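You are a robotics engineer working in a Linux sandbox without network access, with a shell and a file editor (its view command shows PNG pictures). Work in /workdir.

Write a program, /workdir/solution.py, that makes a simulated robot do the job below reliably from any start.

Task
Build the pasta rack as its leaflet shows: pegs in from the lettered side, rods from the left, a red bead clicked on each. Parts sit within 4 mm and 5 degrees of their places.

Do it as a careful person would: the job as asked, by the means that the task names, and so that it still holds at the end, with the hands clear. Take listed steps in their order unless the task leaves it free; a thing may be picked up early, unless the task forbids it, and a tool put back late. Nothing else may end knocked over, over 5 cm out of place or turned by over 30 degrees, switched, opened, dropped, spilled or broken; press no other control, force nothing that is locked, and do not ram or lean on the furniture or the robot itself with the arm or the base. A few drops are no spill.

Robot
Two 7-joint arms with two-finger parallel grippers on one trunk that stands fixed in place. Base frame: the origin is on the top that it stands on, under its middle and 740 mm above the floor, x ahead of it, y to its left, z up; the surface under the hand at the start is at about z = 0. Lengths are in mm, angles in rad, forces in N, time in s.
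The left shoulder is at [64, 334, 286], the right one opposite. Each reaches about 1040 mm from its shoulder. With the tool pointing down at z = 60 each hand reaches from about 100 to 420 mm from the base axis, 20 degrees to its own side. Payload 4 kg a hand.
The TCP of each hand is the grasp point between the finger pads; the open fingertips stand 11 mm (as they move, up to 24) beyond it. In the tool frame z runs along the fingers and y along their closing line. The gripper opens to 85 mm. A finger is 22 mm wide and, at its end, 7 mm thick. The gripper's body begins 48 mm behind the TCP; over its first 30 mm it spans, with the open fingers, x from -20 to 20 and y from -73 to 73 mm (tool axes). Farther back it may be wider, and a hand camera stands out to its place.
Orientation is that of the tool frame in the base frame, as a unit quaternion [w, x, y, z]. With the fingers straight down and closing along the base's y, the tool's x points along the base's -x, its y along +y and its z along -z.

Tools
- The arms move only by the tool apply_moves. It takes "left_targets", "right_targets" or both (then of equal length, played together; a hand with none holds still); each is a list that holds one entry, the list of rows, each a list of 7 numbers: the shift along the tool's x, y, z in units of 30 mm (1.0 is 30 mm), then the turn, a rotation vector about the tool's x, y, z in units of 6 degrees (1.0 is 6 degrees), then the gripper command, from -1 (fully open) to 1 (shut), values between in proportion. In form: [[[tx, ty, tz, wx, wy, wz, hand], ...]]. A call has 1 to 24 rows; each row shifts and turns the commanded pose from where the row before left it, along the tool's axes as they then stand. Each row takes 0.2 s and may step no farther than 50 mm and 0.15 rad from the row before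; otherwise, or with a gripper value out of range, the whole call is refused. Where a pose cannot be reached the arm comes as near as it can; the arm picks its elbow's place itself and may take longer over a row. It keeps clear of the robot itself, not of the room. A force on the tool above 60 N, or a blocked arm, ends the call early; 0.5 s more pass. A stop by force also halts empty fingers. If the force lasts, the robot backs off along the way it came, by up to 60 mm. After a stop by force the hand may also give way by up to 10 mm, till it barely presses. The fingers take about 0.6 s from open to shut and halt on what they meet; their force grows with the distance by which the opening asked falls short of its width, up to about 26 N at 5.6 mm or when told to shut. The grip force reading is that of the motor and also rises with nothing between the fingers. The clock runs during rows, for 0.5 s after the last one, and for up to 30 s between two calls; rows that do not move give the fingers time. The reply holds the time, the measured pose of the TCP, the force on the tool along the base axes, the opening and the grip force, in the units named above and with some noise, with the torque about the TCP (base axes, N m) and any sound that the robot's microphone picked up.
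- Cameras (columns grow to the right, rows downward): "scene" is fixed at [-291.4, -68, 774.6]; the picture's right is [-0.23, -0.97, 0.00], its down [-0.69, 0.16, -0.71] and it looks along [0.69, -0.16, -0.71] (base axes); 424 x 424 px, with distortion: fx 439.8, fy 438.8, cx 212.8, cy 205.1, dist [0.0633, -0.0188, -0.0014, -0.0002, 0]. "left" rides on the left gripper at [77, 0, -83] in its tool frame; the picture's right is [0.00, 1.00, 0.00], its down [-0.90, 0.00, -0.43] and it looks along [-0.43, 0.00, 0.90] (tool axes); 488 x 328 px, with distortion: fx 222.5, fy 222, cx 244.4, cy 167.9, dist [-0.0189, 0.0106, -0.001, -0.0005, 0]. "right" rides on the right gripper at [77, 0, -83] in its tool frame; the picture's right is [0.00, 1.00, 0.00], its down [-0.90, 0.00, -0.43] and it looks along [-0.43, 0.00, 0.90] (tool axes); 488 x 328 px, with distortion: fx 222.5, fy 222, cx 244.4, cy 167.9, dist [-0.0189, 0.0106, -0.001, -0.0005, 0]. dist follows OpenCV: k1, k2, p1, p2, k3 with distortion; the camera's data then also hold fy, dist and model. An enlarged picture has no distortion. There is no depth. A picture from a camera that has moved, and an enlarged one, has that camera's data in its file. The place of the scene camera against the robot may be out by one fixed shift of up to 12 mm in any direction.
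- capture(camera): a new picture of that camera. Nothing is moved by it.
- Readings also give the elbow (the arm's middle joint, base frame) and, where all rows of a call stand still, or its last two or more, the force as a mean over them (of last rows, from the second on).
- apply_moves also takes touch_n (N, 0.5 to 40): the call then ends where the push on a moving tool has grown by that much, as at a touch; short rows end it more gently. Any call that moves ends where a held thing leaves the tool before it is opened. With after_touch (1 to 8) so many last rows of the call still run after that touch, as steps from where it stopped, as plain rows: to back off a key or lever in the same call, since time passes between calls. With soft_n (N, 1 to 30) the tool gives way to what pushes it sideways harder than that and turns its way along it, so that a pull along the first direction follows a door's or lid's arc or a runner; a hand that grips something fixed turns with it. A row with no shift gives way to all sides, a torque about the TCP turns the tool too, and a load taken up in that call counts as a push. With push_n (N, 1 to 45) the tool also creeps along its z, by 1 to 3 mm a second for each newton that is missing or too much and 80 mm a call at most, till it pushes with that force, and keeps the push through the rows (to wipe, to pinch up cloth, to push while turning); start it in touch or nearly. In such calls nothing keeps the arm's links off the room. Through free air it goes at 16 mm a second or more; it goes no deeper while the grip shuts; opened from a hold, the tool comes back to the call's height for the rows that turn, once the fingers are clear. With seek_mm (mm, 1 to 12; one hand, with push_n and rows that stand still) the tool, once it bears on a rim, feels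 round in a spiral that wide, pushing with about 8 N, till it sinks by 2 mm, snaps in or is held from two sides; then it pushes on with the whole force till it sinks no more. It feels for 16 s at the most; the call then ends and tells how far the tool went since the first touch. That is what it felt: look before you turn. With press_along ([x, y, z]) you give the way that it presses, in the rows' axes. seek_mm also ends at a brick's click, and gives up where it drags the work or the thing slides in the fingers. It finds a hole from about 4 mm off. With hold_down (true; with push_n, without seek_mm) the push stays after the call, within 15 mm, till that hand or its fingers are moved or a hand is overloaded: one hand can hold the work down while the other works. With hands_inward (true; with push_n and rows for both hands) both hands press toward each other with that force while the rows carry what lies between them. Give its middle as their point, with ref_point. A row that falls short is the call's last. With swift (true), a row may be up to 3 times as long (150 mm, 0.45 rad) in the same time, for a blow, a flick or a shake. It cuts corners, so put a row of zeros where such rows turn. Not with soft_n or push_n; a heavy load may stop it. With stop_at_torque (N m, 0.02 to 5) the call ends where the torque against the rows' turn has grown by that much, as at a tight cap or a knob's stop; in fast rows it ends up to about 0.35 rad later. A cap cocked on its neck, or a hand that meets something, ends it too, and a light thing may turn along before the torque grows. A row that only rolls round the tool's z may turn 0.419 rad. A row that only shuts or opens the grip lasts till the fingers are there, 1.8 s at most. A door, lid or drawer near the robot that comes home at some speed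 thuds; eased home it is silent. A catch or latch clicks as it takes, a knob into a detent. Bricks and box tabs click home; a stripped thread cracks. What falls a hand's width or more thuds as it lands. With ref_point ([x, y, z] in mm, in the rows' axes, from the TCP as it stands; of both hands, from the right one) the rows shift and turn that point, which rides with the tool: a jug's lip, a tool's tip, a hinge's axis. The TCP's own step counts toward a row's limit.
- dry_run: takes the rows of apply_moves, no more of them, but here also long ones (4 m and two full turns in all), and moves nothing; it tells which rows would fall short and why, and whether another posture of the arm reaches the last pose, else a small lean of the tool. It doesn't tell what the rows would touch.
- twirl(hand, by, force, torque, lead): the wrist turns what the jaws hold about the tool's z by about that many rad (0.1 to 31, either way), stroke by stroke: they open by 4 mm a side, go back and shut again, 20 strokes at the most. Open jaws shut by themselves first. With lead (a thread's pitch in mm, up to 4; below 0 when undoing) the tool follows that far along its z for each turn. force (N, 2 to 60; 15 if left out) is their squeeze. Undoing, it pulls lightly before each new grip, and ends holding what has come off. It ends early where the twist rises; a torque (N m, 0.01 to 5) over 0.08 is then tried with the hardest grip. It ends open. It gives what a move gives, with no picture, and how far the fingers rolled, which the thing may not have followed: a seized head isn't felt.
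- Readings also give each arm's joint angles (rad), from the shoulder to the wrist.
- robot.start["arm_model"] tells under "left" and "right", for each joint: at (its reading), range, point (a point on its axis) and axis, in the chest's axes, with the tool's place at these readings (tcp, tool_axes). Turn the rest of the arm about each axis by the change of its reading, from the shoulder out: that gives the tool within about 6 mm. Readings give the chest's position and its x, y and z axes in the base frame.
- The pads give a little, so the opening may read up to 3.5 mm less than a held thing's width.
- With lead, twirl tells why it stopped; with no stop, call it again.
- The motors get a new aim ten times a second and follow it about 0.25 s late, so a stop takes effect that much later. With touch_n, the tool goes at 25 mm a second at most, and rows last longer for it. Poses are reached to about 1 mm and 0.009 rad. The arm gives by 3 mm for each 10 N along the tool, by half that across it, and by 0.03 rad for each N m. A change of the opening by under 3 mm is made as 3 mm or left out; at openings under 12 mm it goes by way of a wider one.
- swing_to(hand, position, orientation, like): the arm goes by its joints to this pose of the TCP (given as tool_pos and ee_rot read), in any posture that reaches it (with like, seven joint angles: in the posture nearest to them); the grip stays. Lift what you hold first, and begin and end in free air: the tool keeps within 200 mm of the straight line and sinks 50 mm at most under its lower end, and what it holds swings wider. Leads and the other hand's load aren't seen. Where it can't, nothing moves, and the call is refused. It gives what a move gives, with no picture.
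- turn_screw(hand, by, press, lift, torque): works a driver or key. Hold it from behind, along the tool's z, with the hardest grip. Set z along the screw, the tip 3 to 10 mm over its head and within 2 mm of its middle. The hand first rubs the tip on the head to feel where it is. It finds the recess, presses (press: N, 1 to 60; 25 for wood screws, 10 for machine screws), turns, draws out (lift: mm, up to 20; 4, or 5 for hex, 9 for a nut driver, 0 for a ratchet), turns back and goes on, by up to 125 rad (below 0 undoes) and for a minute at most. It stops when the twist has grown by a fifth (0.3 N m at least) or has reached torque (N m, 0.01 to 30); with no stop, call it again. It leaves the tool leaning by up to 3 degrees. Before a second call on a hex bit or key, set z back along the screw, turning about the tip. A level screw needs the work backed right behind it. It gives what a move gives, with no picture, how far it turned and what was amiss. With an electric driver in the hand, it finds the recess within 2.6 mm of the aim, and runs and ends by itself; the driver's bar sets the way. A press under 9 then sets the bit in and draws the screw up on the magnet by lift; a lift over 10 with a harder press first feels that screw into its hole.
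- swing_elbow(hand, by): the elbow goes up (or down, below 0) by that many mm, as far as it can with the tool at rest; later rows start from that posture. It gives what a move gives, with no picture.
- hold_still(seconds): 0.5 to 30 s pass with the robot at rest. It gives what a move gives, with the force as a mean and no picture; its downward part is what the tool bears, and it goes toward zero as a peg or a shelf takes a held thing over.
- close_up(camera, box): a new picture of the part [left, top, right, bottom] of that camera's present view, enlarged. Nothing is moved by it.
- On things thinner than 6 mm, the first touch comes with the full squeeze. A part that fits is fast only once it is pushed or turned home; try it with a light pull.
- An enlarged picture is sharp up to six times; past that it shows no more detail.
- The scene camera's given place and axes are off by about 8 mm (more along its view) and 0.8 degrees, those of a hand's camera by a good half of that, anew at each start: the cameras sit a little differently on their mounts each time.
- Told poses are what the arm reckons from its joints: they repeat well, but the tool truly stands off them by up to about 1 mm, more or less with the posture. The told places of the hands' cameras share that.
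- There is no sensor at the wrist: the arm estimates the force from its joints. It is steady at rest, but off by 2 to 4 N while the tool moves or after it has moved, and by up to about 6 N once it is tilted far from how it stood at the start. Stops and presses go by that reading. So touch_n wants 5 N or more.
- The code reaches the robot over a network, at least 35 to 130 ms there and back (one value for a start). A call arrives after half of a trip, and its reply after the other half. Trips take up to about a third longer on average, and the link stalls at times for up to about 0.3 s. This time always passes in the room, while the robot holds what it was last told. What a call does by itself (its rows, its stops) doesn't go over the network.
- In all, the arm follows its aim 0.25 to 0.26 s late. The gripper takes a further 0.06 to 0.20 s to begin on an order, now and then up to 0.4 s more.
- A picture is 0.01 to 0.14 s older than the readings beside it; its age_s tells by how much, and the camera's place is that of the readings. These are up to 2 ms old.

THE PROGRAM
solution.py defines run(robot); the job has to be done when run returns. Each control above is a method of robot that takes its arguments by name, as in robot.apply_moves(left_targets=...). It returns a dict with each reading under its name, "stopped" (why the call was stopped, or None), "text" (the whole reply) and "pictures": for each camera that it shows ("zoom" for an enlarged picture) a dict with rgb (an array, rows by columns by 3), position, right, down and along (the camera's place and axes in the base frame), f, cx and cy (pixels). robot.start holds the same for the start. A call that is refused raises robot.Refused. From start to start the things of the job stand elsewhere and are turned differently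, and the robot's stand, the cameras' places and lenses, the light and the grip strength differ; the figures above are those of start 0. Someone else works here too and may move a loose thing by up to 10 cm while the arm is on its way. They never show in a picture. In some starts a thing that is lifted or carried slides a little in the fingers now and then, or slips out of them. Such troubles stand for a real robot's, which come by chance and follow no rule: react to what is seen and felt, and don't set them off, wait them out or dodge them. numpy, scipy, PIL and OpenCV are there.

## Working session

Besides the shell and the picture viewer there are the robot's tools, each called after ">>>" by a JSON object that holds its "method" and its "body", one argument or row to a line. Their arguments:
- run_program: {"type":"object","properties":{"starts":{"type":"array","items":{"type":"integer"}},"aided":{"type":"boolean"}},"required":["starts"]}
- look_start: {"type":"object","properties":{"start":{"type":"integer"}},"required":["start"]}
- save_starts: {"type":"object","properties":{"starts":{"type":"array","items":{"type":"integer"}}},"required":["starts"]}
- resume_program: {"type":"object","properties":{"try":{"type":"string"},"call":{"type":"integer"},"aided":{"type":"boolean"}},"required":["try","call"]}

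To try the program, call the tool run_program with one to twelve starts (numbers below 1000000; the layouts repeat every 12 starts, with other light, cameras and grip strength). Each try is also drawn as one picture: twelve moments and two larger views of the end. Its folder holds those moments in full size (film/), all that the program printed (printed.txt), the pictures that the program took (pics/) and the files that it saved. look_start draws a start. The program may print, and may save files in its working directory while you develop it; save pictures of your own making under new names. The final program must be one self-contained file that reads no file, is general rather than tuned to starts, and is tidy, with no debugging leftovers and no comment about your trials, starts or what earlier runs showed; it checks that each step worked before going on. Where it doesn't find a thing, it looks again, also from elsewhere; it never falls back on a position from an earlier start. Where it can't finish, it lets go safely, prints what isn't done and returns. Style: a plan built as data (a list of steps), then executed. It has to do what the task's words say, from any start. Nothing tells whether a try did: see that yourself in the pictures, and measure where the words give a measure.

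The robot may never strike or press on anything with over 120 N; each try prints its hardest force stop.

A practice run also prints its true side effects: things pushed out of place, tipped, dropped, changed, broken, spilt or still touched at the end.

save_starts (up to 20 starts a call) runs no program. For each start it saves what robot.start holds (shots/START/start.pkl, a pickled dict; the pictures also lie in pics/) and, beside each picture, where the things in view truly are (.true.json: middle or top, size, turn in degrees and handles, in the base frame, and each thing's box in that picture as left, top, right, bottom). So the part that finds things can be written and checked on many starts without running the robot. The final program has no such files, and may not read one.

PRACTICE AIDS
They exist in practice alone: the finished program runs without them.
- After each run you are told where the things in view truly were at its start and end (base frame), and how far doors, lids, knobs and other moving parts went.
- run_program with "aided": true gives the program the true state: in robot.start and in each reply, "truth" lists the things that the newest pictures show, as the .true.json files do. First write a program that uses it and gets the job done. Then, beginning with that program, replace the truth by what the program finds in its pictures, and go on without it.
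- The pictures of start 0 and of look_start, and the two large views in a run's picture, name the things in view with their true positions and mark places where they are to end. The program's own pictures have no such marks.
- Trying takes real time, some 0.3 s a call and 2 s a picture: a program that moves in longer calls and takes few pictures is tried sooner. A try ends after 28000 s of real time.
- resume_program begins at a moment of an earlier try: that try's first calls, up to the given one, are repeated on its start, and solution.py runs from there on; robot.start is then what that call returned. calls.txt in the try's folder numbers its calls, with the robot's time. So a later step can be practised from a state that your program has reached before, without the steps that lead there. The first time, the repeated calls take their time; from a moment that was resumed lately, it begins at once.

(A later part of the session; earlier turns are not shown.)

```bash
cd /workdir; sed -n 1,250p src/f_plan.py
```

```text
# ------------------------------------------------------------------ the plan

Step = namedtuple("Step", "name kind action seat way depth mates", defaults=(None, None, None, ()))
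ROD_FIRST, ROD_LEAD, BAR_Z = 122.0, 62.0, SOCKET_FLOOR + POST_LENGTH - BAR_SINK
BARS = "left cross bar", "right cross bar"


def leaflet_steps():
    """The steps in the leaflet's order.

    Each gives a part's seat in the foot's frame, its way in (in its own frame), how far that goes,
    and the parts that it goes onto. A rod is threaded halfway, and fed home with a new grip.
    """
    sides = ("left", -SOCKET_X), ("right", SOCKET_X)
    rod_z, face = BAR_Z + BAR_HOLE_Z, SOCKET_X + BAR_SIDE
    steps = [Step(side + " post", "post", "sink", shift(x, 0, SOCKET_FLOOR), -Z, SOCKET_TOP - SOCKET_FLOOR, ("foot",)) for side, x in sides]
    steps += [Step(side + " peg", "peg", "pin", facing((x, -SOCKET_SIDE, PEG_Z), Y, Z), Z, PEG_SHANK, ("foot", side + " post"))
              for side, x in sides]
    steps += [Step(side + " cross bar", "bar", "sink", shift(x, 0, BAR_Z), -Z, BAR_SINK, (side + " post",)) for side, x in sides]
    for n, y in enumerate(BAR_HOLES, 1):
        home = facing((-face, y, rod_z), X, Z)
        steps += [Step("rod %d" % n, "rod", "thread", home @ shift(z=ROD_FIRST - ROD_SHAFT), Z, ROD_FIRST, BARS[:1]),
                  Step("rod %d" % n, "rod", "feed", home, Z, ROD_SHAFT - 2 * SOCKET_X, BARS[1:])]
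    steps += [Step("bead %d" % n, "bead", "click", facing((ROD_SHAFT - face - BEAD_SINK, y, rod_z), X, Z), -Z, BEAD_SINK, ("rod %d" % n,))
              for n, y in enumerate(BAR_HOLES, 1)]
    return steps


FITTINGS = leaflet_steps()
PLAN = [Step("look at the table", None, "survey"), Step("foot", "foot", "stand"), *FITTINGS, Step("last look", None, "true_up")]


# ------------------------------------------------------------------ grasps

Grasp = namedtuple("Grasp", "G width opening tilt cost")
Grip = namedtuple("Grip", "closing width depth points")

GRIPS = {"foot": [Grip(X, 42, 16, [(x, 0, 39) for x in (-SOCKET_X, SOCKET_X)])],
         "post": [Grip(closing, width, 12, [(0, 0, z) for z in (100, 75, 130, 165, 45, 195)]) for closing, width in ((Y, 30), (X, 18))],
         "bar": [Grip(X, 28, 14, [(0, y, 30) for y in (0, -12, 12)]), Grip(Z, 43, 12, [(0, y, 21.5) for y in (-45, 45)])],
         "peg": [Grip(Y, 16, 6, [(0, 0, -14)])],
         "rod": [Grip(Y, 10, 9, [(0, 0, z) for z in (124, 165, 22, 240)])],
         "bead": [Grip(Y, 22, 9, [(0, 0, 12)]), Grip(Z, 21, 9, [(0, 0, 10.5)])]}
SYMMETRY = {"foot": 1, "post": 2, "bar": 2, "peg": 18, "rod": 18, "bead": 18}
RESTING = {"foot": pose(), "post": facing((0, 0, 9), X, Z), "bar": pose(), "bead": pose(),
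           "peg": facing((0, 0, 8), X, Z), "rod": facing((0, 0, 10), X, Z)}
TILTS = (0, 15, -15, 27, -27, 38, -38, 47, -47, 55, -55)
BEST_TILT = {"post": 45, "peg": 30, "bar": 15, "rod": 55, "bead": 0}
GAPE, HEAD_ROOM, ROD_DIP = 12.0, 1.5, 1.06
STANDOFF = {"post": 12.0, "peg": 8.0, "bar": 12.0, "rod": 9.0, "bead": 30.0}
LANDMARKS = {"post": [(0, 0, -30)], "bar": [(0, -105, BAR_HEIGHT), (0, 105, BAR_HEIGHT)], "bead": [(0, 0, -28)],
             "peg": [(0, 0, PEG_SHANK + 8), (0, 0, PEG_SHANK - 10), (0, -35, 8), (0, 35, 8)],
             "rod": [(0, -20, ROD_SHAFT + 8), (0, 0, ROD_SHAFT), (0, 20, ROD_SHAFT + 8)]}


def alike(kind, T):
    """The poses in which a part is just as it is in T."""
    return [T @ turn(Z, 360 * k / SYMMETRY[kind]) for k in range(SYMMETRY[kind])]


def can_roll(kind, T):
    return SYMMETRY[kind] > 2 and abs(T[2, 2]) < 0.5


def squared(kind, T):
    """T, or for a round part that lies on its side the like pose whose x points up."""
    return facing(T[:3, 3], T[:3, 2], Z) if can_roll(kind, T) else T


def leaning(point, down, toward, tilt, camera, depth, width):
    """The tool's pose with its fingers leaning from down to toward and pinching the point.

    Their lowest corner lies depth beyond the point; camera tells on which side that is.
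    """
    sine, cosine, sign = np.sin(np.radians(abs(tilt))), np.cos(np.radians(tilt)), np.sign(tilt) or 1
    z, x = cosine * down + sign * sine * toward, cosine * toward - sign * sine * down
    behind = depth * sine / cosine
    ahead = min(depth * cosine / max(sine, 1e-6), 22 / cosine - behind)
    corner = np.array(point, float) + depth * down - sign * (ahead - behind) / 2 * toward
    return facing(corner + sign * 11 * x - tip_reach(width) * z, z, camera * x)


def grasps(kind, T, roll=0):
    """The ways to take a part that rests at T, with the tool's pose in the part's squared frame, rolled about its z."""
    T, middle, found = squared(kind, T), Thing(kind, pose()).middle, []
    up = np.round(T[2, :3])
    for closing, width, depth, points in GRIPS[kind]:
        if closing @ up != 0:
            continue
        balls, boxes = hand_balls(width + GAPE), placed_boxes(SHAPES[kind], pose())
        lowest = 2 + (width / 2 + GAPE / 2 + 5) * np.sin(np.radians(abs(roll)))
        for point, tilt, camera in itertools.product(points, TILTS, (1, -1)):
            G = leaning(point, -up, np.cross(up, closing), tilt, camera, min(depth, carry(T, point)[2] - lowest), width)
            if point[2] < 0:
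                G = moved(G, -max(carry(G, balls[:, :3])[balls[:, 3] < 4, 2].max() + 3.8 + HEAD_ROOM, 0) * Z)
            if min(box_gaps(box, carry(G, balls[:, :3]), balls[:, 3]).min() for box in boxes) > 1:
                cost = np.linalg.norm((point - middle) * (1 - up ** 2)) / 100 + abs(roll) / 8
                found.append(Grasp(turn(Z, roll) @ G, width, width + GAPE, abs(tilt), cost))
    return found


def shy(kind, T, grasp):
    """A grasp that needs less room beside the part: it opens less, and takes a flat-sided part by its upper half."""
    rise = 0 if SHAPES[kind].rounds else 7
    return grasp._replace(G=moved(grasp.G, rise * np.round(T[2, :3])), opening=grasp.width + GAPE * 2 / 3, cost=grasp.cost + 1.5)


def manner(hand, grasp):
    """What tells one way to hold a part from another, however that is spun."""
    return hand, grasp.width, *np.round(grasp.G[2] * (10, 10, 10, 0.1))


def tippings(kind, T):
    """Grasps that lean so that a part can be set down a quarter turn on, each with a pose in which it then rests."""
    up, (middle, half), found = np.round(squared(kind, T)[2, :3]), SHAPES[kind].boxes[0], []
    for (closing, width, depth, _), side, camera in itertools.product(GRIPS[kind], (1, -1), (1, -1)):
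        if closing @ up == 0:
            down = side * np.cross(up, closing)
            z, rest = unit(down - up), inv(facing((0, 0, 0), -down, closing))
            beyond = min(depth, (half[closing == 0].min() - 1.5) * np.sqrt(2) - 11)
            G = facing(middle + (beyond - tip_reach(width)) * z, z, camera * np.cross(closing, z))
            found += [(Grasp(G, width, width + GAPE, 45, 0), rest)] * np.allclose(rest, squared(kind, rest))
    return found


def lift(thing):
    """The way up from the table for a thing; it slants outward where the trunk overhangs that."""
    balls = filling_balls((thing, thing.T))
    overhung = ball_gaps(balls[:, :3] * (1, 1, 0), balls[:, 3], TRUNK[:6] * (1, 1, 0, 1)).min() < 8
    return 70 * Z + 25 * overhung * unit(thing.middle * (1, 1, 0))


def tool_path(step, seat, G):
    """The tool's poses from before the entry to the seat, and back off the seated part."""
    before = seat @ pose(-step.way * (step.depth + STANDOFF[step.kind] + 20))
    return [before @ G, seat @ G, seat @ G @ shift(z=-45)]


class Planner:
    """Chooses hands, grasps and places for the rig, and shuns the manners in which the present step has failed."""

    def __init__(self, rig):
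        self.rig, self.failed = rig, []

    def in_sight(self, hand, kind, grasp):
        """Whether the hand's camera sees what it must while it fits a part held like that."""
        load = (Thing(kind, pose()), inv(grasp.G)) if kind == "post" else None
        shows = self.rig.would_see(hand, carry(inv(grasp.G), LANDMARKS[kind]), grasp.width, load)
        return shows.any() if kind == "bar" else shows.all()

    def bar_shown(self, hand, foot, tools, width):
        """For each of the tool's poses, what share of the right cross bar's outer face the hand's camera sees."""
        face = carry(foot, [(SOCKET_X + BAR_SIDE, y, BAR_Z + z) for y in range(-100, 101, 25) for z in (0, BAR_HEIGHT)])
        return self.rig.would_see(hand, np.vstack([carry(inv(T), face) for T in tools]), width).reshape(len(tools), -1).mean(1)

    def fittings(self, step, target, rest, things):
        """Likely ways to fit a part that rests like that: (cost, hand, grasp, seat), best first."""
        found, seats = [], alike(step.kind, target)
        for hand in HANDS:
            if step.kind == "bead" and not self.pressing(other(hand), target @ shift(z=BEAD_SINK - ROD_SHAFT - ROD_HEAD), things):
                continue
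            spaces = {}
            for grasp in grasps(step.kind, rest):
                if not self.in_sight(hand, step.kind, grasp):
                    continue
                paths = np.array([tool_path(step, seat, grasp.G) for seat in seats])
                stretch = self.rig.arms[hand].stretch(paths).max(1)
                good = np.nonzero((stretch < 1) & (paths[:, 0, 2, 2] < 0.3))[0]
                if len(good):
                    if grasp.width not in spaces:
                        spaces[grasp.width] = self.rig.space(hand, grasp.width + GAPE / 2, things=things)
                    room = spaces[grasp.width].tool_clearance(paths[good].reshape(-1, 4, 4)).reshape(-1, 3).min(1)
                    cost = stretch[good] + np.maximum(8 - room, 0) / 8 + abs(grasp.tilt - BEST_TILT[step.kind]) / 25
                    cost += grasp.cost / 2 + (1 + paths[good, 0, 2, 2]) / 2 + self.failed.count(manner(hand, grasp))
                    if step.kind == "bead":
                        shown = self.bar_shown(hand, target @ inv(step.seat), paths[good, 0], grasp.width)
                        cost, room = cost + 3 * np.maximum(0.5 - shown, 0), room * (shown > 0.2)
                    found += [(c, hand, grasp, seats[k]) for c, k, r in zip(cost, good, room) if r > 0.5]
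        return sorted(found, key=lambda entry: entry[0])

    def fit_way(self, step, hand, grasp, seat, things, rack, partner=NO_BALLS, since=None):
        load = (Thing(step.kind, seat), inv(grasp.G))
        path = tool_path(step, seat, grasp.G)
        way = self.rig.way(hand, path[:2], self.rig.space(hand, grasp.width, load, things, rack, partner), since=since)
        bare = self.rig.space(hand, grasp.width + GAPE / 2, things=things, partner=partner)
        return way and self.rig.way(hand, path[1:], bare, way.trail[-1:]) and way

    def pick_way(self, hand, thing, T, grasp, things):
        """The way down to a thing that lies at T and up again with it."""
        at = T @ grasp.G
        space = self.rig.space(hand, grasp.opening, things=[t for t in things if t is not thing], partner=self.rig.fixed(hand))
        if self.rig.arms[hand].stretch(at) < 1 and space.tool_clearance([at])[0] > 0:
            for back in (-at[:3, 2] * 55 + 25 * Z, 70 * Z):
                way = self.rig.way(hand, [moved(at, back), at, moved(at, lift(Thing(thing.kind, T)))], space)
                if way:
                    return way
        return None

    def lies(self, thing):
        square = squared(thing.kind, thing.T)
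        return [T for T in alike(thing.kind, square) if T[2, :3] @ square[2, :3] > 0.999]

    def direct(self, step, target, thing, things, rack, tries=4):
        """The best way to take the thing from where it lies straight to its seat: (cost, pick, its pose, grasp), or None."""
        things, found, picks = [t for t in things if t is not thing], [], {}
        options = [(cost + self.rig.arms[hand].stretch(T @ grasp.G), hand, grasp, seat, k, T)
                   for cost, hand, grasp, seat in self.fittings(step, target, thing.T, things)
                   for k, T in enumerate(self.lies(thing))]
        failed = set()
        for cost, hand, grasp, seat, k, T in sorted(options, key=lambda option: option[0]):
            if (hand, id(grasp), id(seat)) in failed:
                continue
            if (hand, id(grasp), k) not in picks:
                picks[hand, id(grasp), k] = self.pick_way(hand, thing, T, grasp, things)
            pick = picks[hand, id(grasp), k]
            way = pick and self.fit_way(step, hand, grasp, seat, things, rack, self.rig.fixed(hand), pick.trail[-1])
            if way:
                spun = inv(target) @ seat
                found.append((cost + (pick.cost + way.cost) / 2, pick, T @ inv(spun), grasp._replace(G=spun @ grasp.G)))
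            elif pick:
                failed.add((hand, id(grasp), id(seat)))
            if len(found) == tries:
                break
        return min(found, key=lambda entry: entry[0], default=None)

    def feeding(self, rod, target, things):
        """The way to grip a half threaded rod near its tip and feed it home, with the grasp; or None."""
        rig, ways = self.rig, []
        things = [t for t in things if t is not rod]
        for hand, tilt, roll in itertools.product(HANDS, (42, 35, 27), (0, 12, -12)):
            grasp = Grasp(turn(Z, roll) @ leaning((0, 0, ROD_SHAFT - ROD_LEAD), -X, Z, tilt, 1, 9, 10), 10, 10 + GAPE, tilt, 0)
            at, home = rod.T @ grasp.G, target @ grasp.G
            space = rig.space(hand, grasp.opening, things=things, partner=rig.fixed(hand))
            way = rig.way(hand, [moved(at, 55 * Z), at, home, moved(home, 55 * Z)], space)
            ways += [(way.cost + abs(roll) / 12 + (42 - tilt) / 15, way, grasp)] if way else []
        return min(ways, key=lambda entry: entry[0])[1:] if ways else None

    def pressing(self, hand, end, things, avoid=NO_BALLS, leans=(0, 25, 40, 55), lead_in=((0, 0, -35),)):
        """The way for shut fingertips to press on a part's end, along the z of its pose, by some shifts from there; or None."""
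        rig, shifts = self.rig, np.array([*lead_in, (0, 0, -3)]) @ end[:3, :3].T
        things = [t for t in things if t.kind != "rod" or np.linalg.norm(carry(t.T, -ROD_HEAD * Z) - end[:3, 3]) > 20]
        space = rig.space(hand, 0, things=things, partner=np.vstack([rig.fixed(hand), avoid]))
        leans = [(lean, roll) for lean in sorted({*leans, *np.negative(leans)}) for roll in range(0, 360, 20)]
        poses = np.array([end @ turn(Z, roll) @ shift(z=-3.8) @ turn(Y, lean) @ shift(7.5 * np.sign(lean), 0, 3.5 - tip_reach(0))
                          for lean, roll in leans])
        stretch = np.maximum(*(rig.arms[hand].stretch(pose(by) @ poses) for by in shifts[[0, -1]]))
        costs, ways = stretch + np.abs(leans)[:, 0] / 80 + (1 + poses[:, 2, 2]) / 2, []
        for k in np.argsort(costs):
```

```bash
cd /workdir; sed -n 250,461p src/f_plan.py
```

```text
        for k in np.argsort(costs):
            path = [moved(poses[k], by) for by in shifts]
            if stretch[k] < 1 and rig.would_see(hand, carry(inv(path[0]) @ end, [(0, 0, 0), (0, 0, 15)]), 0).all():
                way = rig.way(hand, path, space)
                ways += [way._replace(poses=[*path[:-1], poses[k]], cost=way.cost + 2 * costs[k])] if way else []
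            if len(ways) == 4:
                break
        return min(ways, key=lambda way: way.cost, default=None)

    def nudging(self, bar, side, y):
        """The way for shut fingertips to dip in between two rods and push a cross bar outward, to that side; or None."""
        end = bar.T @ facing((-side * BAR_SIDE, y, BAR_HEIGHT - 6), side * X, Z)
        ways = (self.pressing(hand, end, self.rig.things, leans=(60, 75, 88), lead_in=((40, 0, -8), (0, 0, -8))) for hand in HANDS)
        return min(filter(None, ways), key=lambda way: way.cost, default=None)

    def dragging(self, rack, T):
        """The way to grip a post low down and slide the rack till its foot stands at T: (way, post, grasp), or None."""
        rig, change, found = self.rig, T @ inv(rack[0].T), []
        others = [thing for thing in rig.things if thing not in rack]
        then = others + [Thing(part.kind, change @ part.T) for part in rack]
        for post, hand in itertools.product((part for part in rack if part.kind == "post"), HANDS):
            for grasp, spin in itertools.product(grasps("post", pose()), alike("post", pose())):
                grasp = grasp._replace(G=spin @ grasp.G)
                at, to = post.T @ grasp.G, change @ post.T @ grasp.G
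                if grasp.G[2, 3] > 120 or rig.arms[hand].stretch(np.array([at, to])).max() > 1:
                    continue
                changes = np.array([glide(at, to, share) @ inv(at) for share in np.linspace(0, 1, 8)])
                gaps = np.min([self.gaps(part, changes @ part.T, others) for part in rack if part.kind in ("foot", "bar")], 0)
                if gaps.min() < min(gaps[0] - 3, 5):
                    continue
                way = first = rig.way(hand, [at @ shift(z=-55), at], rig.space(hand, grasp.opening))
                for poses, things in (([at, to], others), ([to, to @ shift(z=-55)], then)):
                    way = way and rig.way(hand, poses, rig.space(hand, grasp.opening, things=things), way.trail[-1:])
                found += [(first.cost + way.cost + grasp.G[2, 3] / 100 - grasp.width / 12, first, post, grasp)] if way else []
        return min(found, key=lambda entry: entry[0])[1:] if found else None

    def picks(self, thing, things, count=6, choices=None):
        """For each hand, some of the plainest ways to pick a thing up: (cost, way, pose, grasp)."""
        found, rolls = [], (0, 12, -12) if can_roll(thing.kind, thing.T) else (0,)
        if not choices:
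            choices = [grasp for roll in rolls for grasp in grasps(thing.kind, thing.T, roll)]
            choices += [grasp._replace(G=shift(y=y) @ grasp.G, cost=abs(y) / 15) for grasp in choices
                        if thing.kind == "bar" and grasp.cost < 0.1 for y in (-45, 45, -70, 70)]
            choices += [shy(thing.kind, thing.T, grasp) for grasp in choices if grasp.tilt < 30 and thing.kind != "foot"]
        for hand in HANDS:
            options = [(self.rig.arms[hand].stretch(T @ grasp.G) + grasp.tilt / 40 + grasp.cost, T, grasp)
                       for grasp in choices for T in self.lies(thing)[::3]]
            ways = ((cost, self.pick_way(hand, thing, T, grasp, things), T, grasp)
                    for cost, T, grasp in sorted(options, key=lambda option: option[0]))
            found += itertools.islice(((cost + way.cost / 2, way, T, grasp) for cost, way, T, grasp in ways if way), count)
        return sorted(found, key=lambda entry: entry[0])

    def gaps(self, thing, poses, things):
        """How far the thing, at each pose, would be from the things, the robot's stands and the table's edges."""
        balls = filling_balls((thing, pose()))
        centres, radii = balls[:, :3] @ poses[:, :3, :3].transpose(0, 2, 1) + poses[:, None, :3, 3], balls[:, 3]
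        gaps = [box_gaps(box, centres, radii) for box in boxes_of(t for t in things if t is not thing)]
        gaps += [np.linalg.norm(centres[..., :2] - ball[:2], axis=-1) - ball[3] - radii - 15
                 for ball in (*TRUNK[:6], *(arm.column[0] for arm in self.rig.arms.values()))]
        gaps += [offset - centres @ normal - radii - 25 for normal, offset in self.rig.walls + self.rig.edges]
        return np.min(gaps, axis=0).min(1)

    def put_way(self, hand, thing, T, grasp, things):
        """The way to set a thing down at T, or just above that if the fingertips would touch the table first."""
        at, others, balls = T @ grasp.G, [t for t in things if t is not thing], hand_balls(grasp.opening)
        at, partner = moved(at, np.clip((balls[:, 3] - carry(at, balls[:, :3])[:, 2]).max(), 0, 4) * Z), self.rig.fixed(hand)
        way = self.rig.way(hand, [moved(at, 70 * Z), at], self.rig.space(hand, grasp.opening, things=others, partner=partner))
        laden = self.rig.space(hand, grasp.width, (thing, inv(grasp.G)), others, partner=partner)
        return way if way and laden.clearance(way.trail[:1])[0] > 0 else None

    def spots(self, thing, T, keep_clear):
        """Free places on the table for a thing that rests as it does at T, and a cost for each."""
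        if thing.kind == "rod":
            T = turn(unit(np.cross(Z, T[:3, 2])), ROD_DIP + np.degrees(np.arcsin(T[2, 2]))) @ T
        rest = moved(T, -np.r_[Thing(thing.kind, T).middle[:2], Thing(thing.kind, T).bottom])
        poses = np.array([on_table(x, y, yaw) @ rest for x in range(60, 760, 45) for y in range(-720, 721, 45)
                          for yaw in range(0, 360, 30)])
        gaps = self.gaps(thing, poses, self.rig.things + keep_clear)
        return poses[gaps > 25], np.maximum(70 - gaps[gaps > 25], 0) / 45

    def detour(self, thing, keep_clear, finals=None, suits=lambda T: True, picks=None, rest=None):
        """A way to set the thing down where it suits: (pick, its pose, grasp, new pose), or None.

        finals lists the (hand, grasp) by which it should be easy to take from there; rest tells how it is to lie, if not as now.
        """
        options = []
        for cost, pick, T, grasp in picks or self.picks(thing, self.rig.things):
            poses, costs = self.spots(thing, T if rest is None else rest, keep_clear)
            stretch = self.rig.arms[pick.hand].stretch(poses @ grasp.G)
            onward = np.min([self.rig.arms[hand].stretch(poses @ final.G) for hand, final in finals], 0) if finals else 0 * stretch
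            costs = cost + costs + 2 * stretch + 2 * onward + np.linalg.norm(poses[:, :3, 3] - T[:3, 3], axis=1) / 500
            costs += 0.3 * (1 - (poses[:, :3, :3] * T[:3, :3]).sum((1, 2)) / 3) + self.rig.random.random(len(poses)) * 0.3
            good = np.nonzero((stretch < 1) & (onward < 1))[0]
            options += [(costs[k], pick, T, grasp, poses[k]) for k in good[np.argsort(costs[good])[:25]]]
        for cost, pick, T, grasp, spot in sorted(options, key=lambda option: option[0])[:80]:
            if self.put_way(pick.hand, thing, spot, grasp, self.rig.things) and suits(spot):
                return pick, T, grasp, spot
        return None

    def staging(self, step, target, thing, things, rack, keep_clear, picks=None, rest=None):
        """A detour after which the thing can go straight to its seat, among the things that will be there then."""
        others = [t for t in things if t is not thing]
        fittings = self.fittings(step, target, thing.T if rest is None else rest, others)
        finals = list({id(grasp): (hand, grasp) for _, hand, grasp, _ in fittings}.values())
        return finals and self.detour(thing, keep_clear, finals, lambda T: self.direct(step, target, Thing(thing.kind, T), others, rack, 1),
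                                      picks, rest)


# ------------------------------------------------------------------ choosing where to build

def site(foot, margin=0):
    """The room on the table that the foot and the work on its pegs need."""
    shape = Shape().bulk((0, 0, 30), (300 + 2 * margin, 130 + 2 * margin, 60))
    for x in (-SOCKET_X, SOCKET_X):
        shape.bulk((x, -95, 30), (50 + 2 * margin, 70 + 2 * margin, 60))
    return Thing("site", foot, shape)


def rack_before(step, foot):
    """The rack as it should stand on a foot at that pose when a step begins."""
    earlier = itertools.takewhile(lambda s: s is not step, FITTINGS)
    return {"foot": Thing("foot", foot), **{s.name: Thing(s.kind, foot @ s.seat) for s in earlier}}


class Rehearsal:
    """Plays the job through in thought, to find a place for the foot at which all steps can be done."""

    def __init__(self, planner, foot):
        self.planner, self.rig, self.foot = planner, planner.rig, foot
        self.fixed = [thing for thing in self.rig.things if thing.kind in ("leaflet", "rest")]
        self.parts = [thing for thing in self.rig.things if thing is not foot and thing not in self.fixed]

    def stage(self, step, T, parts):
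        """The things on the table and the rack's parts when a step begins, with those of the loose parts that are still left."""
        rack = rack_before(step, T)
        later = {s.kind for s in FITTINGS if s.name not in rack}
        return self.fixed + list(rack.values()) + [part for part in parts if part.kind in later], list(rack.values())

    def uncovered(self, T):
        return [part for part in self.parts if overlap(part, site(T)) < -10]

    def feasible(self, step, T):
        """Whether the step can be done at all with the foot at T."""
        target, (things, rack) = T @ step.seat, self.stage(step, T, [])
        if step.action == "feed":
            return bool(self.planner.feeding(rack[-1], target, things))
        return any(self.planner.fit_way(step, hand, grasp, seat, things, rack)
                   for _, hand, grasp, seat in self.planner.fittings(step, target, RESTING[step.kind], things)[:60])

    def effort(self, T):
        """A cost for doing the job with the foot at T, which counts the parts that must be moved or regripped."""
        total, spare = 0, self.uncovered(T)
        for kind in STANDOFF:
            steps = [step for step in FITTINGS if step.kind == kind and step.action != "feed"]
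            for step, part in itertools.zip_longest(steps, [part for part in spare if part.kind == kind]):
                found = part and self.planner.direct(step, T @ step.seat, part, *self.stage(step, T, spare), 1)
                total += min(found[0], 7) if found else 10
        return total

    def ways_to_move(self, T, picks):
        things, rack = self.stage(FITTINGS[0], T, self.uncovered(T))
        return [(cost + put.cost / 2, pick, lie, grasp) for cost, pick, lie, grasp in picks
                for put in [self.planner.put_way(pick.hand, rack[0], T, grasp, things)] if put]

    def clearing(self, T):
        """The next part that is in the way of a rack at T, or would be shut in by it, with a detour for it; or None."""
        spare = self.uncovered(T)
        for part in self.parts:
            step = [step for step in FITTINGS if step.kind == part.kind and step.action != "feed"][-1]
            things, rack = self.stage(step, T, spare)
            looming = self.fixed + rack + [Thing(t.kind, moved(t.T, 25 * Z)) for t in rack if t.kind == "bar"]
            if part not in spare or not self.planner.picks(part, looming, 1):
                detour = self.planner.staging(step, T @ step.seat, part, things, rack, [site(T, 50)]) or self.planner.detour(part, [site(T, 80)])
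                if detour:
                    return part, detour
        return None

    def places(self):
        """Free places for the foot, first those across the robot's front that cover few parts and turn their left to the rods."""
        poses = np.array([on_table(x, y, yaw) for x in range(180, 520, 30) for y in range(-330, 331, 30) for yaw in range(0, 360, 10)
                          if abs(np.cos(np.radians(yaw))) < 0.8])
        stays = self.fixed + [part for part in self.parts if part.kind == "rod"]
        poses = poses[self.planner.gaps(site(pose()), poses, stays) > 20]
        rods = np.mean([part.middle for part in self.parts if part.kind == "rod"], 0)
        costs = 6 * poses[:, 0, 0] ** 2 + ((poses[:, :2, 3] - (340, 0)) ** 2 / (120 ** 2, 220 ** 2)).sum(1)
        costs += np.linalg.norm(poses[:, :3, 3] - 300 * poses[:, :3, 0] - rods, axis=1) / 300
        for part in self.parts:
            points = (np.linalg.inv(poses)[:, None] @ np.insert(carry(part.T, corners(part.shape)), 3, 1, 1)[..., None])[..., :2, 0]
            costs += 0.5 * ((points.min(1) < (160, 75)) & (points.max(1) > (-160, -110))).all(1)
        while np.isfinite(costs.min()):
            T = poses[costs.argmin()]
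            costs[costs.argmin()] = np.inf
            costs += 1.5 * np.exp(-((poses[:, :2, 3] - T[:2, 3]) ** 2).sum(1) / 50 ** 2 - ((poses[:, :2, 0] - T[:2, 0]) ** 2).sum(1) / 0.25 ** 2)
            yield T

    def best_place(self):
        """Where the foot should stand; the steps must stay feasible if it creeps a little from there."""
        picks, found, hardest = self.planner.picks(self.foot, self.fixed, 12), [], list(FITTINGS[::-1])
        for count, T in enumerate(itertools.chain([self.foot.T], itertools.islice(self.places(), 400))):
            if len(found) >= 5 or found and count > 80:
                break
            if count and not self.ways_to_move(T, picks):
                continue
            for creep in ((0, 0, 0), (8, 8, 1.5), (-8, -8, -1.5)):
                failed = next((k for k, step in enumerate(hardest) if not self.feasible(step, T @ on_table(*creep))), None)
                if failed is not None:
                    hardest.insert(0, hardest.pop(failed))
                    break
            if failed is None or any(creep):
                found.append((self.effort(T) + (T[1, 3] / 130) ** 2 + 6 * (count > 0) + 20 * (failed is not None), T))
            note("site", (count, untwist(T)[[0, 1, 5]].round(), hardest[0].name if failed is not None else "", creep, found[-1][0] if found and found[-1][1] is T else None, len(self.parts) - len(self.uncovered(T))))
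        return min(found, key=lambda entry: entry[0])[1] if found else None
```

```bash
cd /workdir; cat src/g_chart.py
```

```text
# ------------------------------------------------------------------ charting the table

CELL, CORNER, CHART = 3.0, np.array([-420.0, -1080.0]), (528, 720)
PLOTS = CORNER + CELL * (4 * np.stack(np.indices(np.array(CHART) // 4), -1) + 1.5)


def off_colour(rgb):
    """For each pixel, how surely it shows wood or red, and how surely anything but the blue table."""
    rgb = cv2.GaussianBlur(rgb.astype(np.float32), (0, 0), 0.7)
    red, green, blue = np.log(rgb + 8).transpose(2, 0, 1)
    table = blue - red > min(0.1, np.percentile(blue - red, 90))
    nearby = [cv2.blur(part * table, (61, 61)) for part in (blue - red, np.float32(1))]
    tint = (nearby[0] + 0.02 * np.median((blue - red)[table])) / (nearby[1] + 0.02)
    glare = np.clip((rgb[..., 0] - 235) / 12, 0, 1) * np.clip((red - blue) / 0.05 + 0.5, 0, 1)
    warm = np.maximum(np.clip((tint - 0.2 - (blue - red)) / 0.4, 0, 1), glare)
    pale = np.clip((np.median((green - red)[table]) - 0.08 - (green - red)) / 0.15, 0, 1)
    return np.dstack([warm, np.maximum(warm, pale)]).astype(np.float32)


def screening(things):
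    """Those of the things that are tall enough to hide parts of the table."""
    return [thing for thing in things if thing.middle[2] > 60]


def regard(view, z, screens):
    """Where each plot, at height z, lies in a view, and how well it shows there past the robot and the screens."""
    points = np.dstack([PLOTS, np.full(PLOTS.shape[:2], z)])
    seen, eye = carry(inv(view.camera), points), view.camera[:3, 3]
    uv = view.pixels(seen)
    shows = view.inside(uv)
    shows[shows] = ~view.hides(seen[shows], 3) & ~behind_boxes(eye, points[shows], boxes_of(screens), 3)
    distance = np.linalg.norm(seen, axis=-1)
    return uv, cv2.erode(shows.astype(np.uint8), np.ones((3, 3))) * ((eye[2] - z) / distance) ** 2 * (500 / distance) ** 2


def layer(views, z, screens=()):
    """Maps of the plane at height z: the two shares of off colour, and how well each cell was seen."""
    total, weight = np.zeros((*CHART, 2), np.float32), np.zeros(CHART, np.float32)
    for view in views:
        uv, worth = (cv2.resize(a.astype(np.float32), CHART[::-1], interpolation=how)
                     for a, how in zip(regard(view, z, screens), (cv2.INTER_LINEAR, cv2.INTER_NEAREST)))
        total += cv2.remap(off_colour(view.rgb), uv, None, cv2.INTER_LINEAR) * worth[..., None]
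        weight += worth
    return total / (weight[..., None] + 1e-6), weight


def table_sides(views):
    """The four sides of as much of the table as was seen, as (outward normal, offset); the robot's side comes first."""
    shares, weight = layer(views, 0)
    table = cv2.morphologyEx(((shares[..., 1] < 0.4) & (weight > 0)).astype(np.uint8), cv2.MORPH_OPEN, np.ones((9, 9)))
    _, labels, stats, _ = cv2.connectedComponentsWithStats(table)
    table = (table > 0) & (stats[:, cv2.CC_STAT_AREA] > 2000)[labels]
    beyond = cv2.dilate(((shares[..., 1] > 0.6) & (weight > 0)).astype(np.uint8), np.ones((7, 7))) > 0
    cells, rim = (CORNER + CELL * np.argwhere(mask) for mask in (table, table & beyond))

    def sides(angle):
        normals = turn(Z, angle)[:2, :2].T
        normals = np.vstack([normals, -normals])
        return normals, np.percentile(cells[::17] @ normals.T, 99.8, axis=0)

    def agreement(angle):
        normals, offsets = sides(angle)
        return np.exp(-((rim @ normals.T - offsets) / 15) ** 2).sum()

    normals, offsets = sides(max(np.arange(0, 90, 0.5), key=agreement))
    across = np.argmin(offsets[:2] + offsets[2:])
    near = across if normals[across, 0] < 0 else across + 2
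    return [(np.r_[normals[k % 4], 0], offsets[k % 4] + 3) for k in range(near, near + 4)]


# ------------------------------------------------------------------ finding things in the charts

Lie = namedtuple("Lie", "T z period handicap")
LYING = facing((0, 0, 0), X, Z)
LIES = {"leaflet": [Lie(pose(), 10, 360, -0.4)], "foot": [Lie(pose(), 16, 180, 0)], "rest": [Lie(pose(), 7, 180, -0.1)],
        "rod": [Lie(shift(z=18.5) @ LYING, 18.5, 360, 0), Lie(shift(z=10) @ turn(Y, ROD_DIP) @ LYING, 8, 360, 0.04)],
        "bar": [Lie(pose(), 40, 180, 0), Lie(shift(z=BAR_SIDE) @ LYING, 26, 180, 0.1)],
        "post": [Lie(shift(z=9) @ LYING, 16, 180, 0), Lie(shift(z=15) @ turn(X, 90) @ LYING, 28, 180, 0.1)],
        "bead": [Lie(pose(), 16, 1, 0), Lie(shift(z=11) @ LYING, 11, 360, 0.08)],
        "peg": [Lie(shift(z=8) @ LYING, 8, 360, -0.1)]}


def section(thing, z, points):
    """Which of the points on the table lie under the thing's section at height z."""
    points = carry(inv(thing.T), np.concatenate([points, np.full((*points.shape[:-1], 1), z)], -1))
    if thing.shape.rounds:
        return np.any([(np.linalg.norm(points[..., :2], axis=-1) < radius) & (points[..., 2] > low) & (points[..., 2] < high)
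                       for radius, low, high in thing.shape.rounds], 0)
    return np.any([(np.abs(points - centre) < half).all(-1) for centre, half in thing.shape.boxes], 0)


def blot(chart, thing, margin, value):
    """Fills a chart's cells that lie under a thing's lower parts."""
    signs = np.array(list(itertools.product((-1, 1), repeat=3)))
    for centre, half in thing.shape.boxes:
        points = carry(thing.T, centre + (half + margin) * signs)
        if points[:, 2].min() < 60:
            cv2.fillConvexPoly(chart, cv2.convexHull(np.round((points[:, :2] - CORNER) / CELL).astype(np.int32)[:, ::-1].copy()), value)


def centred(kind, T):
    """T, shifted along the table till the middle of a thing of that kind is over the origin."""
    return moved(T, -Thing(kind, T).middle * (1, 1, 0))


def hints(kind, lie, shares, table, count):
    """The likeliest poses on the table for a thing that lies like that: its section is filled, and bare table shows round it."""
    rest = centred(kind, lie.T)
    radius = np.linalg.norm(carry(rest, corners(SHAPES[kind]))[:, :2], axis=1).max()
    reach = int(radius / CELL) + 6
    inside = section(Thing(kind, rest), lie.z, CELL / 3 * (np.stack(np.indices((6 * reach + 3,) * 2), -1) - 3 * reach - 1))
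    away = cv2.distanceTransform((~inside).astype(np.uint8), cv2.DIST_L2, 3) * CELL / 3
    ring = (away > 3) & (away < 12)
    patterns = [cv2.blur((mask / mask.sum()).astype(np.float32), (3, 3)) * 9 for mask in (inside, ring)]
    charts = 2 * np.where(table, shares, 0.35), -np.clip(1.6 * shares - 0.6, 0, 1) * (table | (kind in STANDOFF))
    best, yaws = np.full(CHART, -9, np.float32), np.zeros(CHART)
    for yaw in np.arange(0, lie.period, min(300 / radius, 15)):
        warp = cv2.getRotationMatrix2D((3 * reach + 1,) * 2, yaw, 1)
        score = sum(cv2.filter2D(chart, -1, cv2.warpAffine(pattern, warp, pattern.shape)[1::3, 1::3].copy())
                    for chart, pattern in zip(charts, patterns)) - 1
        yaws[score > best], best = yaw, np.maximum(score, best)
    found = []
    while len(found) < count and best.max() > 0.2 + lie.handicap:
        cell = np.unravel_index(best.argmax(), CHART)
        found.append((best[cell], on_table(*(CORNER + CELL * np.array(cell)), yaws[cell]) @ rest))
        best[cell] = -9
        blot(best, Thing(kind, found[-1][1]), 10, -9)
    return found


def best_views(views, thing, count):
    """The views that show most of a thing's outline, and show it largest."""
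    def worth(view):
        seen = carry(view.of(thing.T), thing.shape.outline(inv(view.of(thing.T))[:3, 3])[0][::4])
        shows = view.inside(view.pixels(seen), 4) & ~view.hides(seen)
        return (shows.sum() / max(len(shows), 1)) ** 2 * view.f[0] / np.linalg.norm(view.camera[:3, 3] - thing.middle)
    return sorted(views, key=worth)[::-1][:count]


def sights_of(thing, loose, views, things):
    """The sights of a thing at a loose pose, with the other things in the way."""
    return [Sight(view, thing.shape, lambda view=view: view.of(loose.T),
                  [(t.shape, lambda T=view.of(t.T): T, -0.3) for t in things if t is not thing]) for view in views]


def overlap(a, b):
    """How deep two things reach into each other."""
    balls = filling_balls((a, a.T))
    return -min(box_gaps(box, balls[:, :3], balls[:, 3]).min() for box in placed_boxes(b.shape, b.T))


def candidates(kind, count, views, known, sides):
    """Things of a kind that the views may show beside the known ones, each with a mark for how well it fits them."""
    found, cells = [], CORNER + CELL * np.stack(np.indices(CHART), -1)
    table = np.all([cells @ normal[:2] < offset - 12 for normal, offset in sides], 0)
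    for lie in LIES[kind]:
        shares, weight = layer(views, lie.z, screening(known))
        shares = np.where(weight > 0, shares[..., int(kind == "leaflet")], 0.35).astype(np.float32)
        for thing in known:
            if {kind, thing.kind} != {"rod", "rest"}:
                blot(shares, thing, 3, 0.1)
            if thing.kind == "leaflet":
                blot(shares, Thing("leaflet", thing.T @ shift(y=100)), 3, 0.1)
        for score, T in hints(kind, lie, shares, table, count + 4):
            thing = Thing(kind, T)
            chosen, pivot = best_views(views, thing, 4), pose(thing.middle)
            for yaw in (0, 180)[:1 + (lie.period == 360)]:
                loose = Loose(pivot @ turn(Z, yaw) @ inv(pivot) @ T, (8, 8, 0, 0, 0, 20 if kind == "bead" else 4), pivot)
                result = fit(sights_of(thing, loose, chosen, known), [loose], (9, 6, 4, 2.5, 1.5))
                if result.count >= 20:
                    doubt = lie.handicap + 1.5 * max(0.6 - result.support, 0) * (kind in STANDOFF)
                    found.append((score + (result.support + result.weakest) / 2 - doubt, Thing(kind, loose.T), score, result))
    return found


Tell = namedtuple("Tell", "flip grain patches")
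TELLS = {"foot": Tell(turn(Z, 180), 4, [((0, -40, PLATE), 55 * X, 16 * Y)]),
         "post": Tell(shift(z=POST_LENGTH) @ turn(X, 180), 7, [((0, side * 15, POST_HOLE), side * 11 * Z, 4 * X) for side in (-1, 1)]),
         "bar": Tell(shift(z=BAR_HEIGHT) @ turn(X, 180), 11, [((side * BAR_SIDE, 0, BAR_HOLE_Z), side * 98 * Y, 4 * Z) for side in (-1, 1)]),
         "bead": Tell(shift(z=BEAD_LENGTH) @ turn(X, 180), 9, [((0, 0, 0), 8 * Y, 3 * X)])}


def darkness(view, thing, T, things):
    """How much darker than their surroundings a thing's holes or letters are in a view, for each patch that would show them if it lay at T."""
    found, tell, eye = [], TELLS[thing.kind], view.camera[:3, 3]
    for centre, a, b in tell.patches:
        shares = np.stack(np.meshgrid(*(np.linspace(-1, 1, 2 * int(np.linalg.norm(v)) + 1) for v in (a, b))), -1)
        points = carry(T, centre + shares.reshape(-1, 2) @ (a, b))
        seen, slant = carry(inv(view.camera), points), unit(eye - points.mean(0)) @ T[:3, :3] @ unit(np.cross(a, b))
        if slant > 0.35 and slant * tell.grain * view.f[0] > 3 * abs(seen[:, 2].mean()):
            shows = view.inside(view.pixels(seen)) & ~view.hides(seen) & ~behind_boxes(eye, points, boxes_of(t for t in things if t is not thing), 1)
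            shows, patch = (values.reshape(shares.shape[:2]) for values in (shows, sample(view.rgb, view.pixels(seen))[:, 0] + 8.0))
            if shows.mean() > 0.5 and shows[np.abs(shares).max(-1) < 0.7].mean() > 0.7:
                patch = np.pad(cv2.blur(patch, (2, 2)) * shows, ((0, 0), (8, 8)))
                filled = cv2.morphologyEx(patch, cv2.MORPH_CLOSE, np.ones((1, 15)))
                found.append(np.percentile(1 - patch[patch > 0] / filled[patch > 0], 96))
    return found
```

```bash
cd /workdir; sed -n 1,40p src/d_arms.py; echo ...; sed -n 150,306p src/d_arms.py
```

```text
# ------------------------------------------------------------------ the arms' kinematics and bulk

WRIST = 309.5
LIMIT_MARGIN = 0.12
TRUNK = np.array([(0, 0, 25, 55), (-73, 0, 104, 40), (-35, 0, 98, 34), (0, 0, 65, 45), (35, 0, 98, 33), (62, 0, 98, 33)]
                 + [(20 - 0.22 * z, 0, z, 24 + 0.02 * z) for z in range(110, 1300, 40)], float)
BEHIND_TRUNK = np.array([(-130 - 0.22 * z, 0, z, 150) for z in range(480, 1300, 160)], float)
BERTH, SHOULDER_EASE = 55.0, 5.0


def hand_balls(opening):
    """Balls (x, y, z, radius) in the tool's frame that fill the hand."""
    tip, pad = tip_reach(opening), opening / 2
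    outer = np.array([0, 53.5 + 0.11 * opening, -64 - 0.22 * opening])
    knuckle, root = np.array([0, pad + 26, tip - 53]), np.array([0, 13, -78])
    finger = [(x, pad + 3.5, tip - 3.5, 3.8) for x in (-7.5, 0, 7.5)]
    finger += [(x, pad + 6.5, tip - z, 7.2) for x in (-4.5, 4.5) for z in (12, 22, 32)]
    finger += [(*(knuckle + (outer - knuckle) * s), 10.5) for s in (0, 0.25, 0.5, 0.75, 1)]
    finger += [(*(np.array([x, pad + 7.5, tip - 43]) * (1 - s) + s * (root + x * X)), 8)
               for x in (-9, 9) for s in (0, 0.25, 0.5)]
    finger += [(0, pad + 16, tip - 49, 10), (0, 22, -72, 23), (64, 33, -151, 24), (-40, 12, -100, 23)]
    finger = np.array(finger, float)
    body = [(0, 0, -68, 23), (0, 0, -122, 48), (83, 0, -96, 25), (55, 0, -112, 15), (64, 0, -151, 22)]
    body += [(0, 0, z, 48) for z in (-165, -200, -235, -270)]
    return np.vstack([finger, finger * (1, -1, 1, 1), body])


def spin(axis, angles):
    K = np.cross(np.eye(3), axis)
    return np.eye(3) + np.sin(angles)[:, None, None] * K + (1 - np.cos(angles))[:, None, None] * (K @ K)


class Arm:
    """One arm's kinematics, for many postures at once."""

    def __init__(self, model, chest):
        self.at = np.array(model["at"])
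        self.low, self.high = np.array(model["range"]).T
...
    def __init__(self, arm, hand, load, boxes, mates, walls, others):
        self.arm, self.tool_balls, self.walls, self.others = arm, np.vstack([hand, load]), walls, others
        self.bare = LIMB_BALLS + len(hand)
        self.boxes = [(box, np.inf) for box in boxes] + [(box, self.bare) for box in mates]
        self.top = max((box[2][1][2] for box, _ in self.boxes), default=0)

    def surroundings(self, centres, radii, first=0):
        """For each set of balls, its least distance from the table, the walls and the boxes."""
        padded = radii + np.where(radii > 40, 10, 0)
        gaps = centres[..., 2] - radii + np.where(np.arange(len(radii)) + first < self.bare, 0.5, 6)
        for normal, offset in self.walls:
            gaps = np.minimum(gaps, offset - centres @ normal - padded)
        rows, columns = np.nonzero(centres[..., 2] - padded < self.top + 30)
        near, size, least = centres[rows, columns], padded[columns], gaps[rows, columns]
        if len(near):
            reach = size[:, None] + 30
            lowest, highest = near - reach, near + reach
            bottom, top = lowest.min(0), highest.max(0)
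            for box, limit in self.boxes:
                low, high = box[2]
                if (top > low).all() and (bottom < high).all():
                    close = np.nonzero(((highest > low) & (lowest < high)).all(1) & (columns + first < limit))[0]
                    least[close] = np.minimum(least[close], box_gaps(box, near[close], size[close]))
            gaps[rows, columns] = least
        return gaps.min(1)

    def tool_clearance(self, poses):
        """The clearance of the hand and its load alone, at each of the tool's poses."""
        poses = np.array(poses)
        centres = self.tool_balls[:, :3] @ poses[:, :3, :3].transpose(0, 2, 1) + poses[:, None, :3, 3]
        return self.surroundings(centres, self.tool_balls[:, 3], LIMB_BALLS)

    def gaps(self, q):
        """For each posture, its distance from the things and from its own arm, and that from the rest of the robot."""
        centres, radii = self.arm.balls(q, self.tool_balls)
        own = np.linalg.norm(centres[:, LIMB_BALLS:, None] - centres[:, None, :8], axis=-1) - radii[:8]
        near = np.min([self.surroundings(centres, radii), (own.min(2) - radii[LIMB_BALLS:]).min(1),
                       ball_gaps(centres[:, 8:], radii[8:], self.arm.column).min(1) - 8], 0)
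        others = ball_gaps(centres, radii, self.others) - 14
        others[:, :2] *= SHOULDER_EASE
        return np.column_stack([near, others.min(1)])

    def clearance(self, q):
        return np.minimum(self.gaps(q).min(1), 30)

    def hop(self, start, goal, longest):
        """The next posture on the way to goal: a swing may not dip far, and must be short near the rest of the robot."""
        for count in itertools.count(int(np.abs(goal - start).max() / longest) + 1):
            q = np.linspace(start, start + (goal - start) / count, 9)
            tool, limbs = self.arm.tool(q)[:, 2, 3], self.arm.balls(q, NO_BALLS)[0][:, 6:, 2].min(1)
            ends = min(tool[0], tool[-1])
            roomy = np.abs(q[-1] - start).max() < 0.12 or self.gaps(q)[:, 1].min() > BERTH - 10
            if roomy and tool.min() > ends - 25 and limbs.min() > min(ends + 5, limbs[0] - 30):
                break
        return goal if count == 1 else q[-1]

    def follow(self, poses, q):
        """Postures along straight moves through the poses, from those given: (posture, step, joint), and a cost for each."""
        path = [poses[0]]
        for a, b in zip(poses, poses[1:]):
            far, angle = apart(a, b)
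            count = int(max(far / 25, angle / 8)) + 1
            path += [glide(a, b, (k + 1) / count) for k in range(count)]
        trail, least = q[:, None][:, :0], np.full(len(q), np.inf)
        for T in path:
            if not len(q):
                break
            new, good = self.arm.solve(T, q)
            least = np.minimum(least, self.clearance(new))
            good &= (least > 0) & (np.abs(new - q).max(1) < 0.5)
            trail, q, least = np.concatenate([trail, new[:, None]], 1)[good], new[good], least[good]
        if not len(q):
            return trail, least
        strain = np.maximum(0.35 - self.arm.room(trail).min(1), 0) * 4
        strain += np.maximum(0.3 - np.abs(trail[..., 5]).min(1), 0) * 4 + np.maximum(0.6 - trail[..., 3].min(1), 0) * 4
        return trail, strain + np.maximum(12 - least, 0) * 0.15 + np.abs(trail[:, -1] - trail[:, 0]).max(1) * 0.5

    def route(self, start, goal, random, margins=(22, BERTH), fence=None, known=None):
        """Postures from start to goal with clear straight swings between them, or None.

        fence, if given, tells how far places of the tool lie within the bounds that it has to keep to.
        """
        def gaps(q):
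            return np.column_stack([self.gaps(q), fence(self.arm.tool(q)[:, :3, 3]) if fence else np.full(len(q), np.inf)])

        ends, margins = np.array([start, goal]), (*margins, 0)
        spare = np.minimum(gaps(ends) - 1.5, margins)

        def clear(a, b):
            q = np.linspace(a, b, int(np.abs(b - a).max() / 0.035) + 2)
            away = np.abs(q[:, None] - ends).max(2, keepdims=True)
            needed = np.minimum((spare + 60 * np.maximum(away - 0.05, 0)).min(1), margins)
            return all((gaps(q[k::4]) >= needed[k::4]).all() for k in (2, 0, 1, 3) if len(q) > k)

        for way in ([start, goal], known):
            if way and all(clear(a, b) for a, b in zip(way, way[1:])):
                return way
        trees = [[[start]], [[goal]]]
        low, high = self.arm.low + LIMIT_MARGIN, self.arm.high - LIMIT_MARGIN
        for attempt in range(1400):
            mine, theirs = trees[attempt % 2], trees[1 - attempt % 2]
            aim = np.clip(start + (goal - start) * random.random() + random.normal(0, 0.25 + attempt % 700 / 400, 7), low, high)
            trail = min(mine, key=lambda t: np.linalg.norm(t[-1] - aim))
            new = trail[-1] + (aim - trail[-1]) * min(1, 0.6 / np.linalg.norm(aim - trail[-1]))
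            if clear(trail[-1], new):
                mine.append(trail + [new])
                link = min(theirs, key=lambda t: np.linalg.norm(t[-1] - new))
                if clear(new, link[-1]):
                    way = (trail + [new] + link[::-1])[::1 if attempt % 2 == 0 else -1]
                    return shorten(way, clear, random)
        return None


def glide(A, B, share):
    """The pose part of the way along a straight, evenly turning move."""
    return pose(A[:3, 3] + (B[:3, 3] - A[:3, 3]) * share, between(A, B, share)[:3, :3])


def shorten(way, clear, random):
    for _ in range(12):
        k = 0
        while k < len(way) - 2:
            if clear(way[k], way[k + 2]):
                del way[k + 1]
            else:
                k += 1
        if len(way) > 2:
            k = random.integers(1, len(way) - 1)
            new = way[k] + (way[k - 1] + way[k + 1] - 2 * way[k]) * 0.2
            if clear(way[k - 1], new) and clear(new, way[k + 1]):
                way[k] = new
    return way


def placed_boxes(shape, T, margin=0.0):
    """A shape's boxes as the clearance test wants them."""
    boxes = []
    for centre, half in shape.boxes:
        frame, extent = T @ pose(centre), np.abs(T[:3, :3]) @ (half + margin)
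        boxes.append((inv(frame), half + margin, (frame[:3, 3] - extent, frame[:3, 3] + extent)))
    return boxes


def boxes_of(things):
    return [box for thing in things for box in placed_boxes(thing.shape, thing.T)]


def filling_balls(load):
    """Balls that fill a load: a thing and its pose in the tool's frame."""
    balls = [np.zeros((0, 4))]
    for centre, half in load[0].shape.boxes if load else ():
        radius = min(half.min(), 15)
        spacing = max(radius, 8) * (1 if np.median(half) < 40 else 2.5)
        axes = [np.linspace(radius - h, h - radius, int(np.ceil((h - radius) / spacing)) + 1) for h in half]
        points = carry(load[1], centre + np.array(list(itertools.product(*axes))))
        balls.append(np.column_stack([points, np.full(len(points), radius)]))
    return np.vstack(balls)
```

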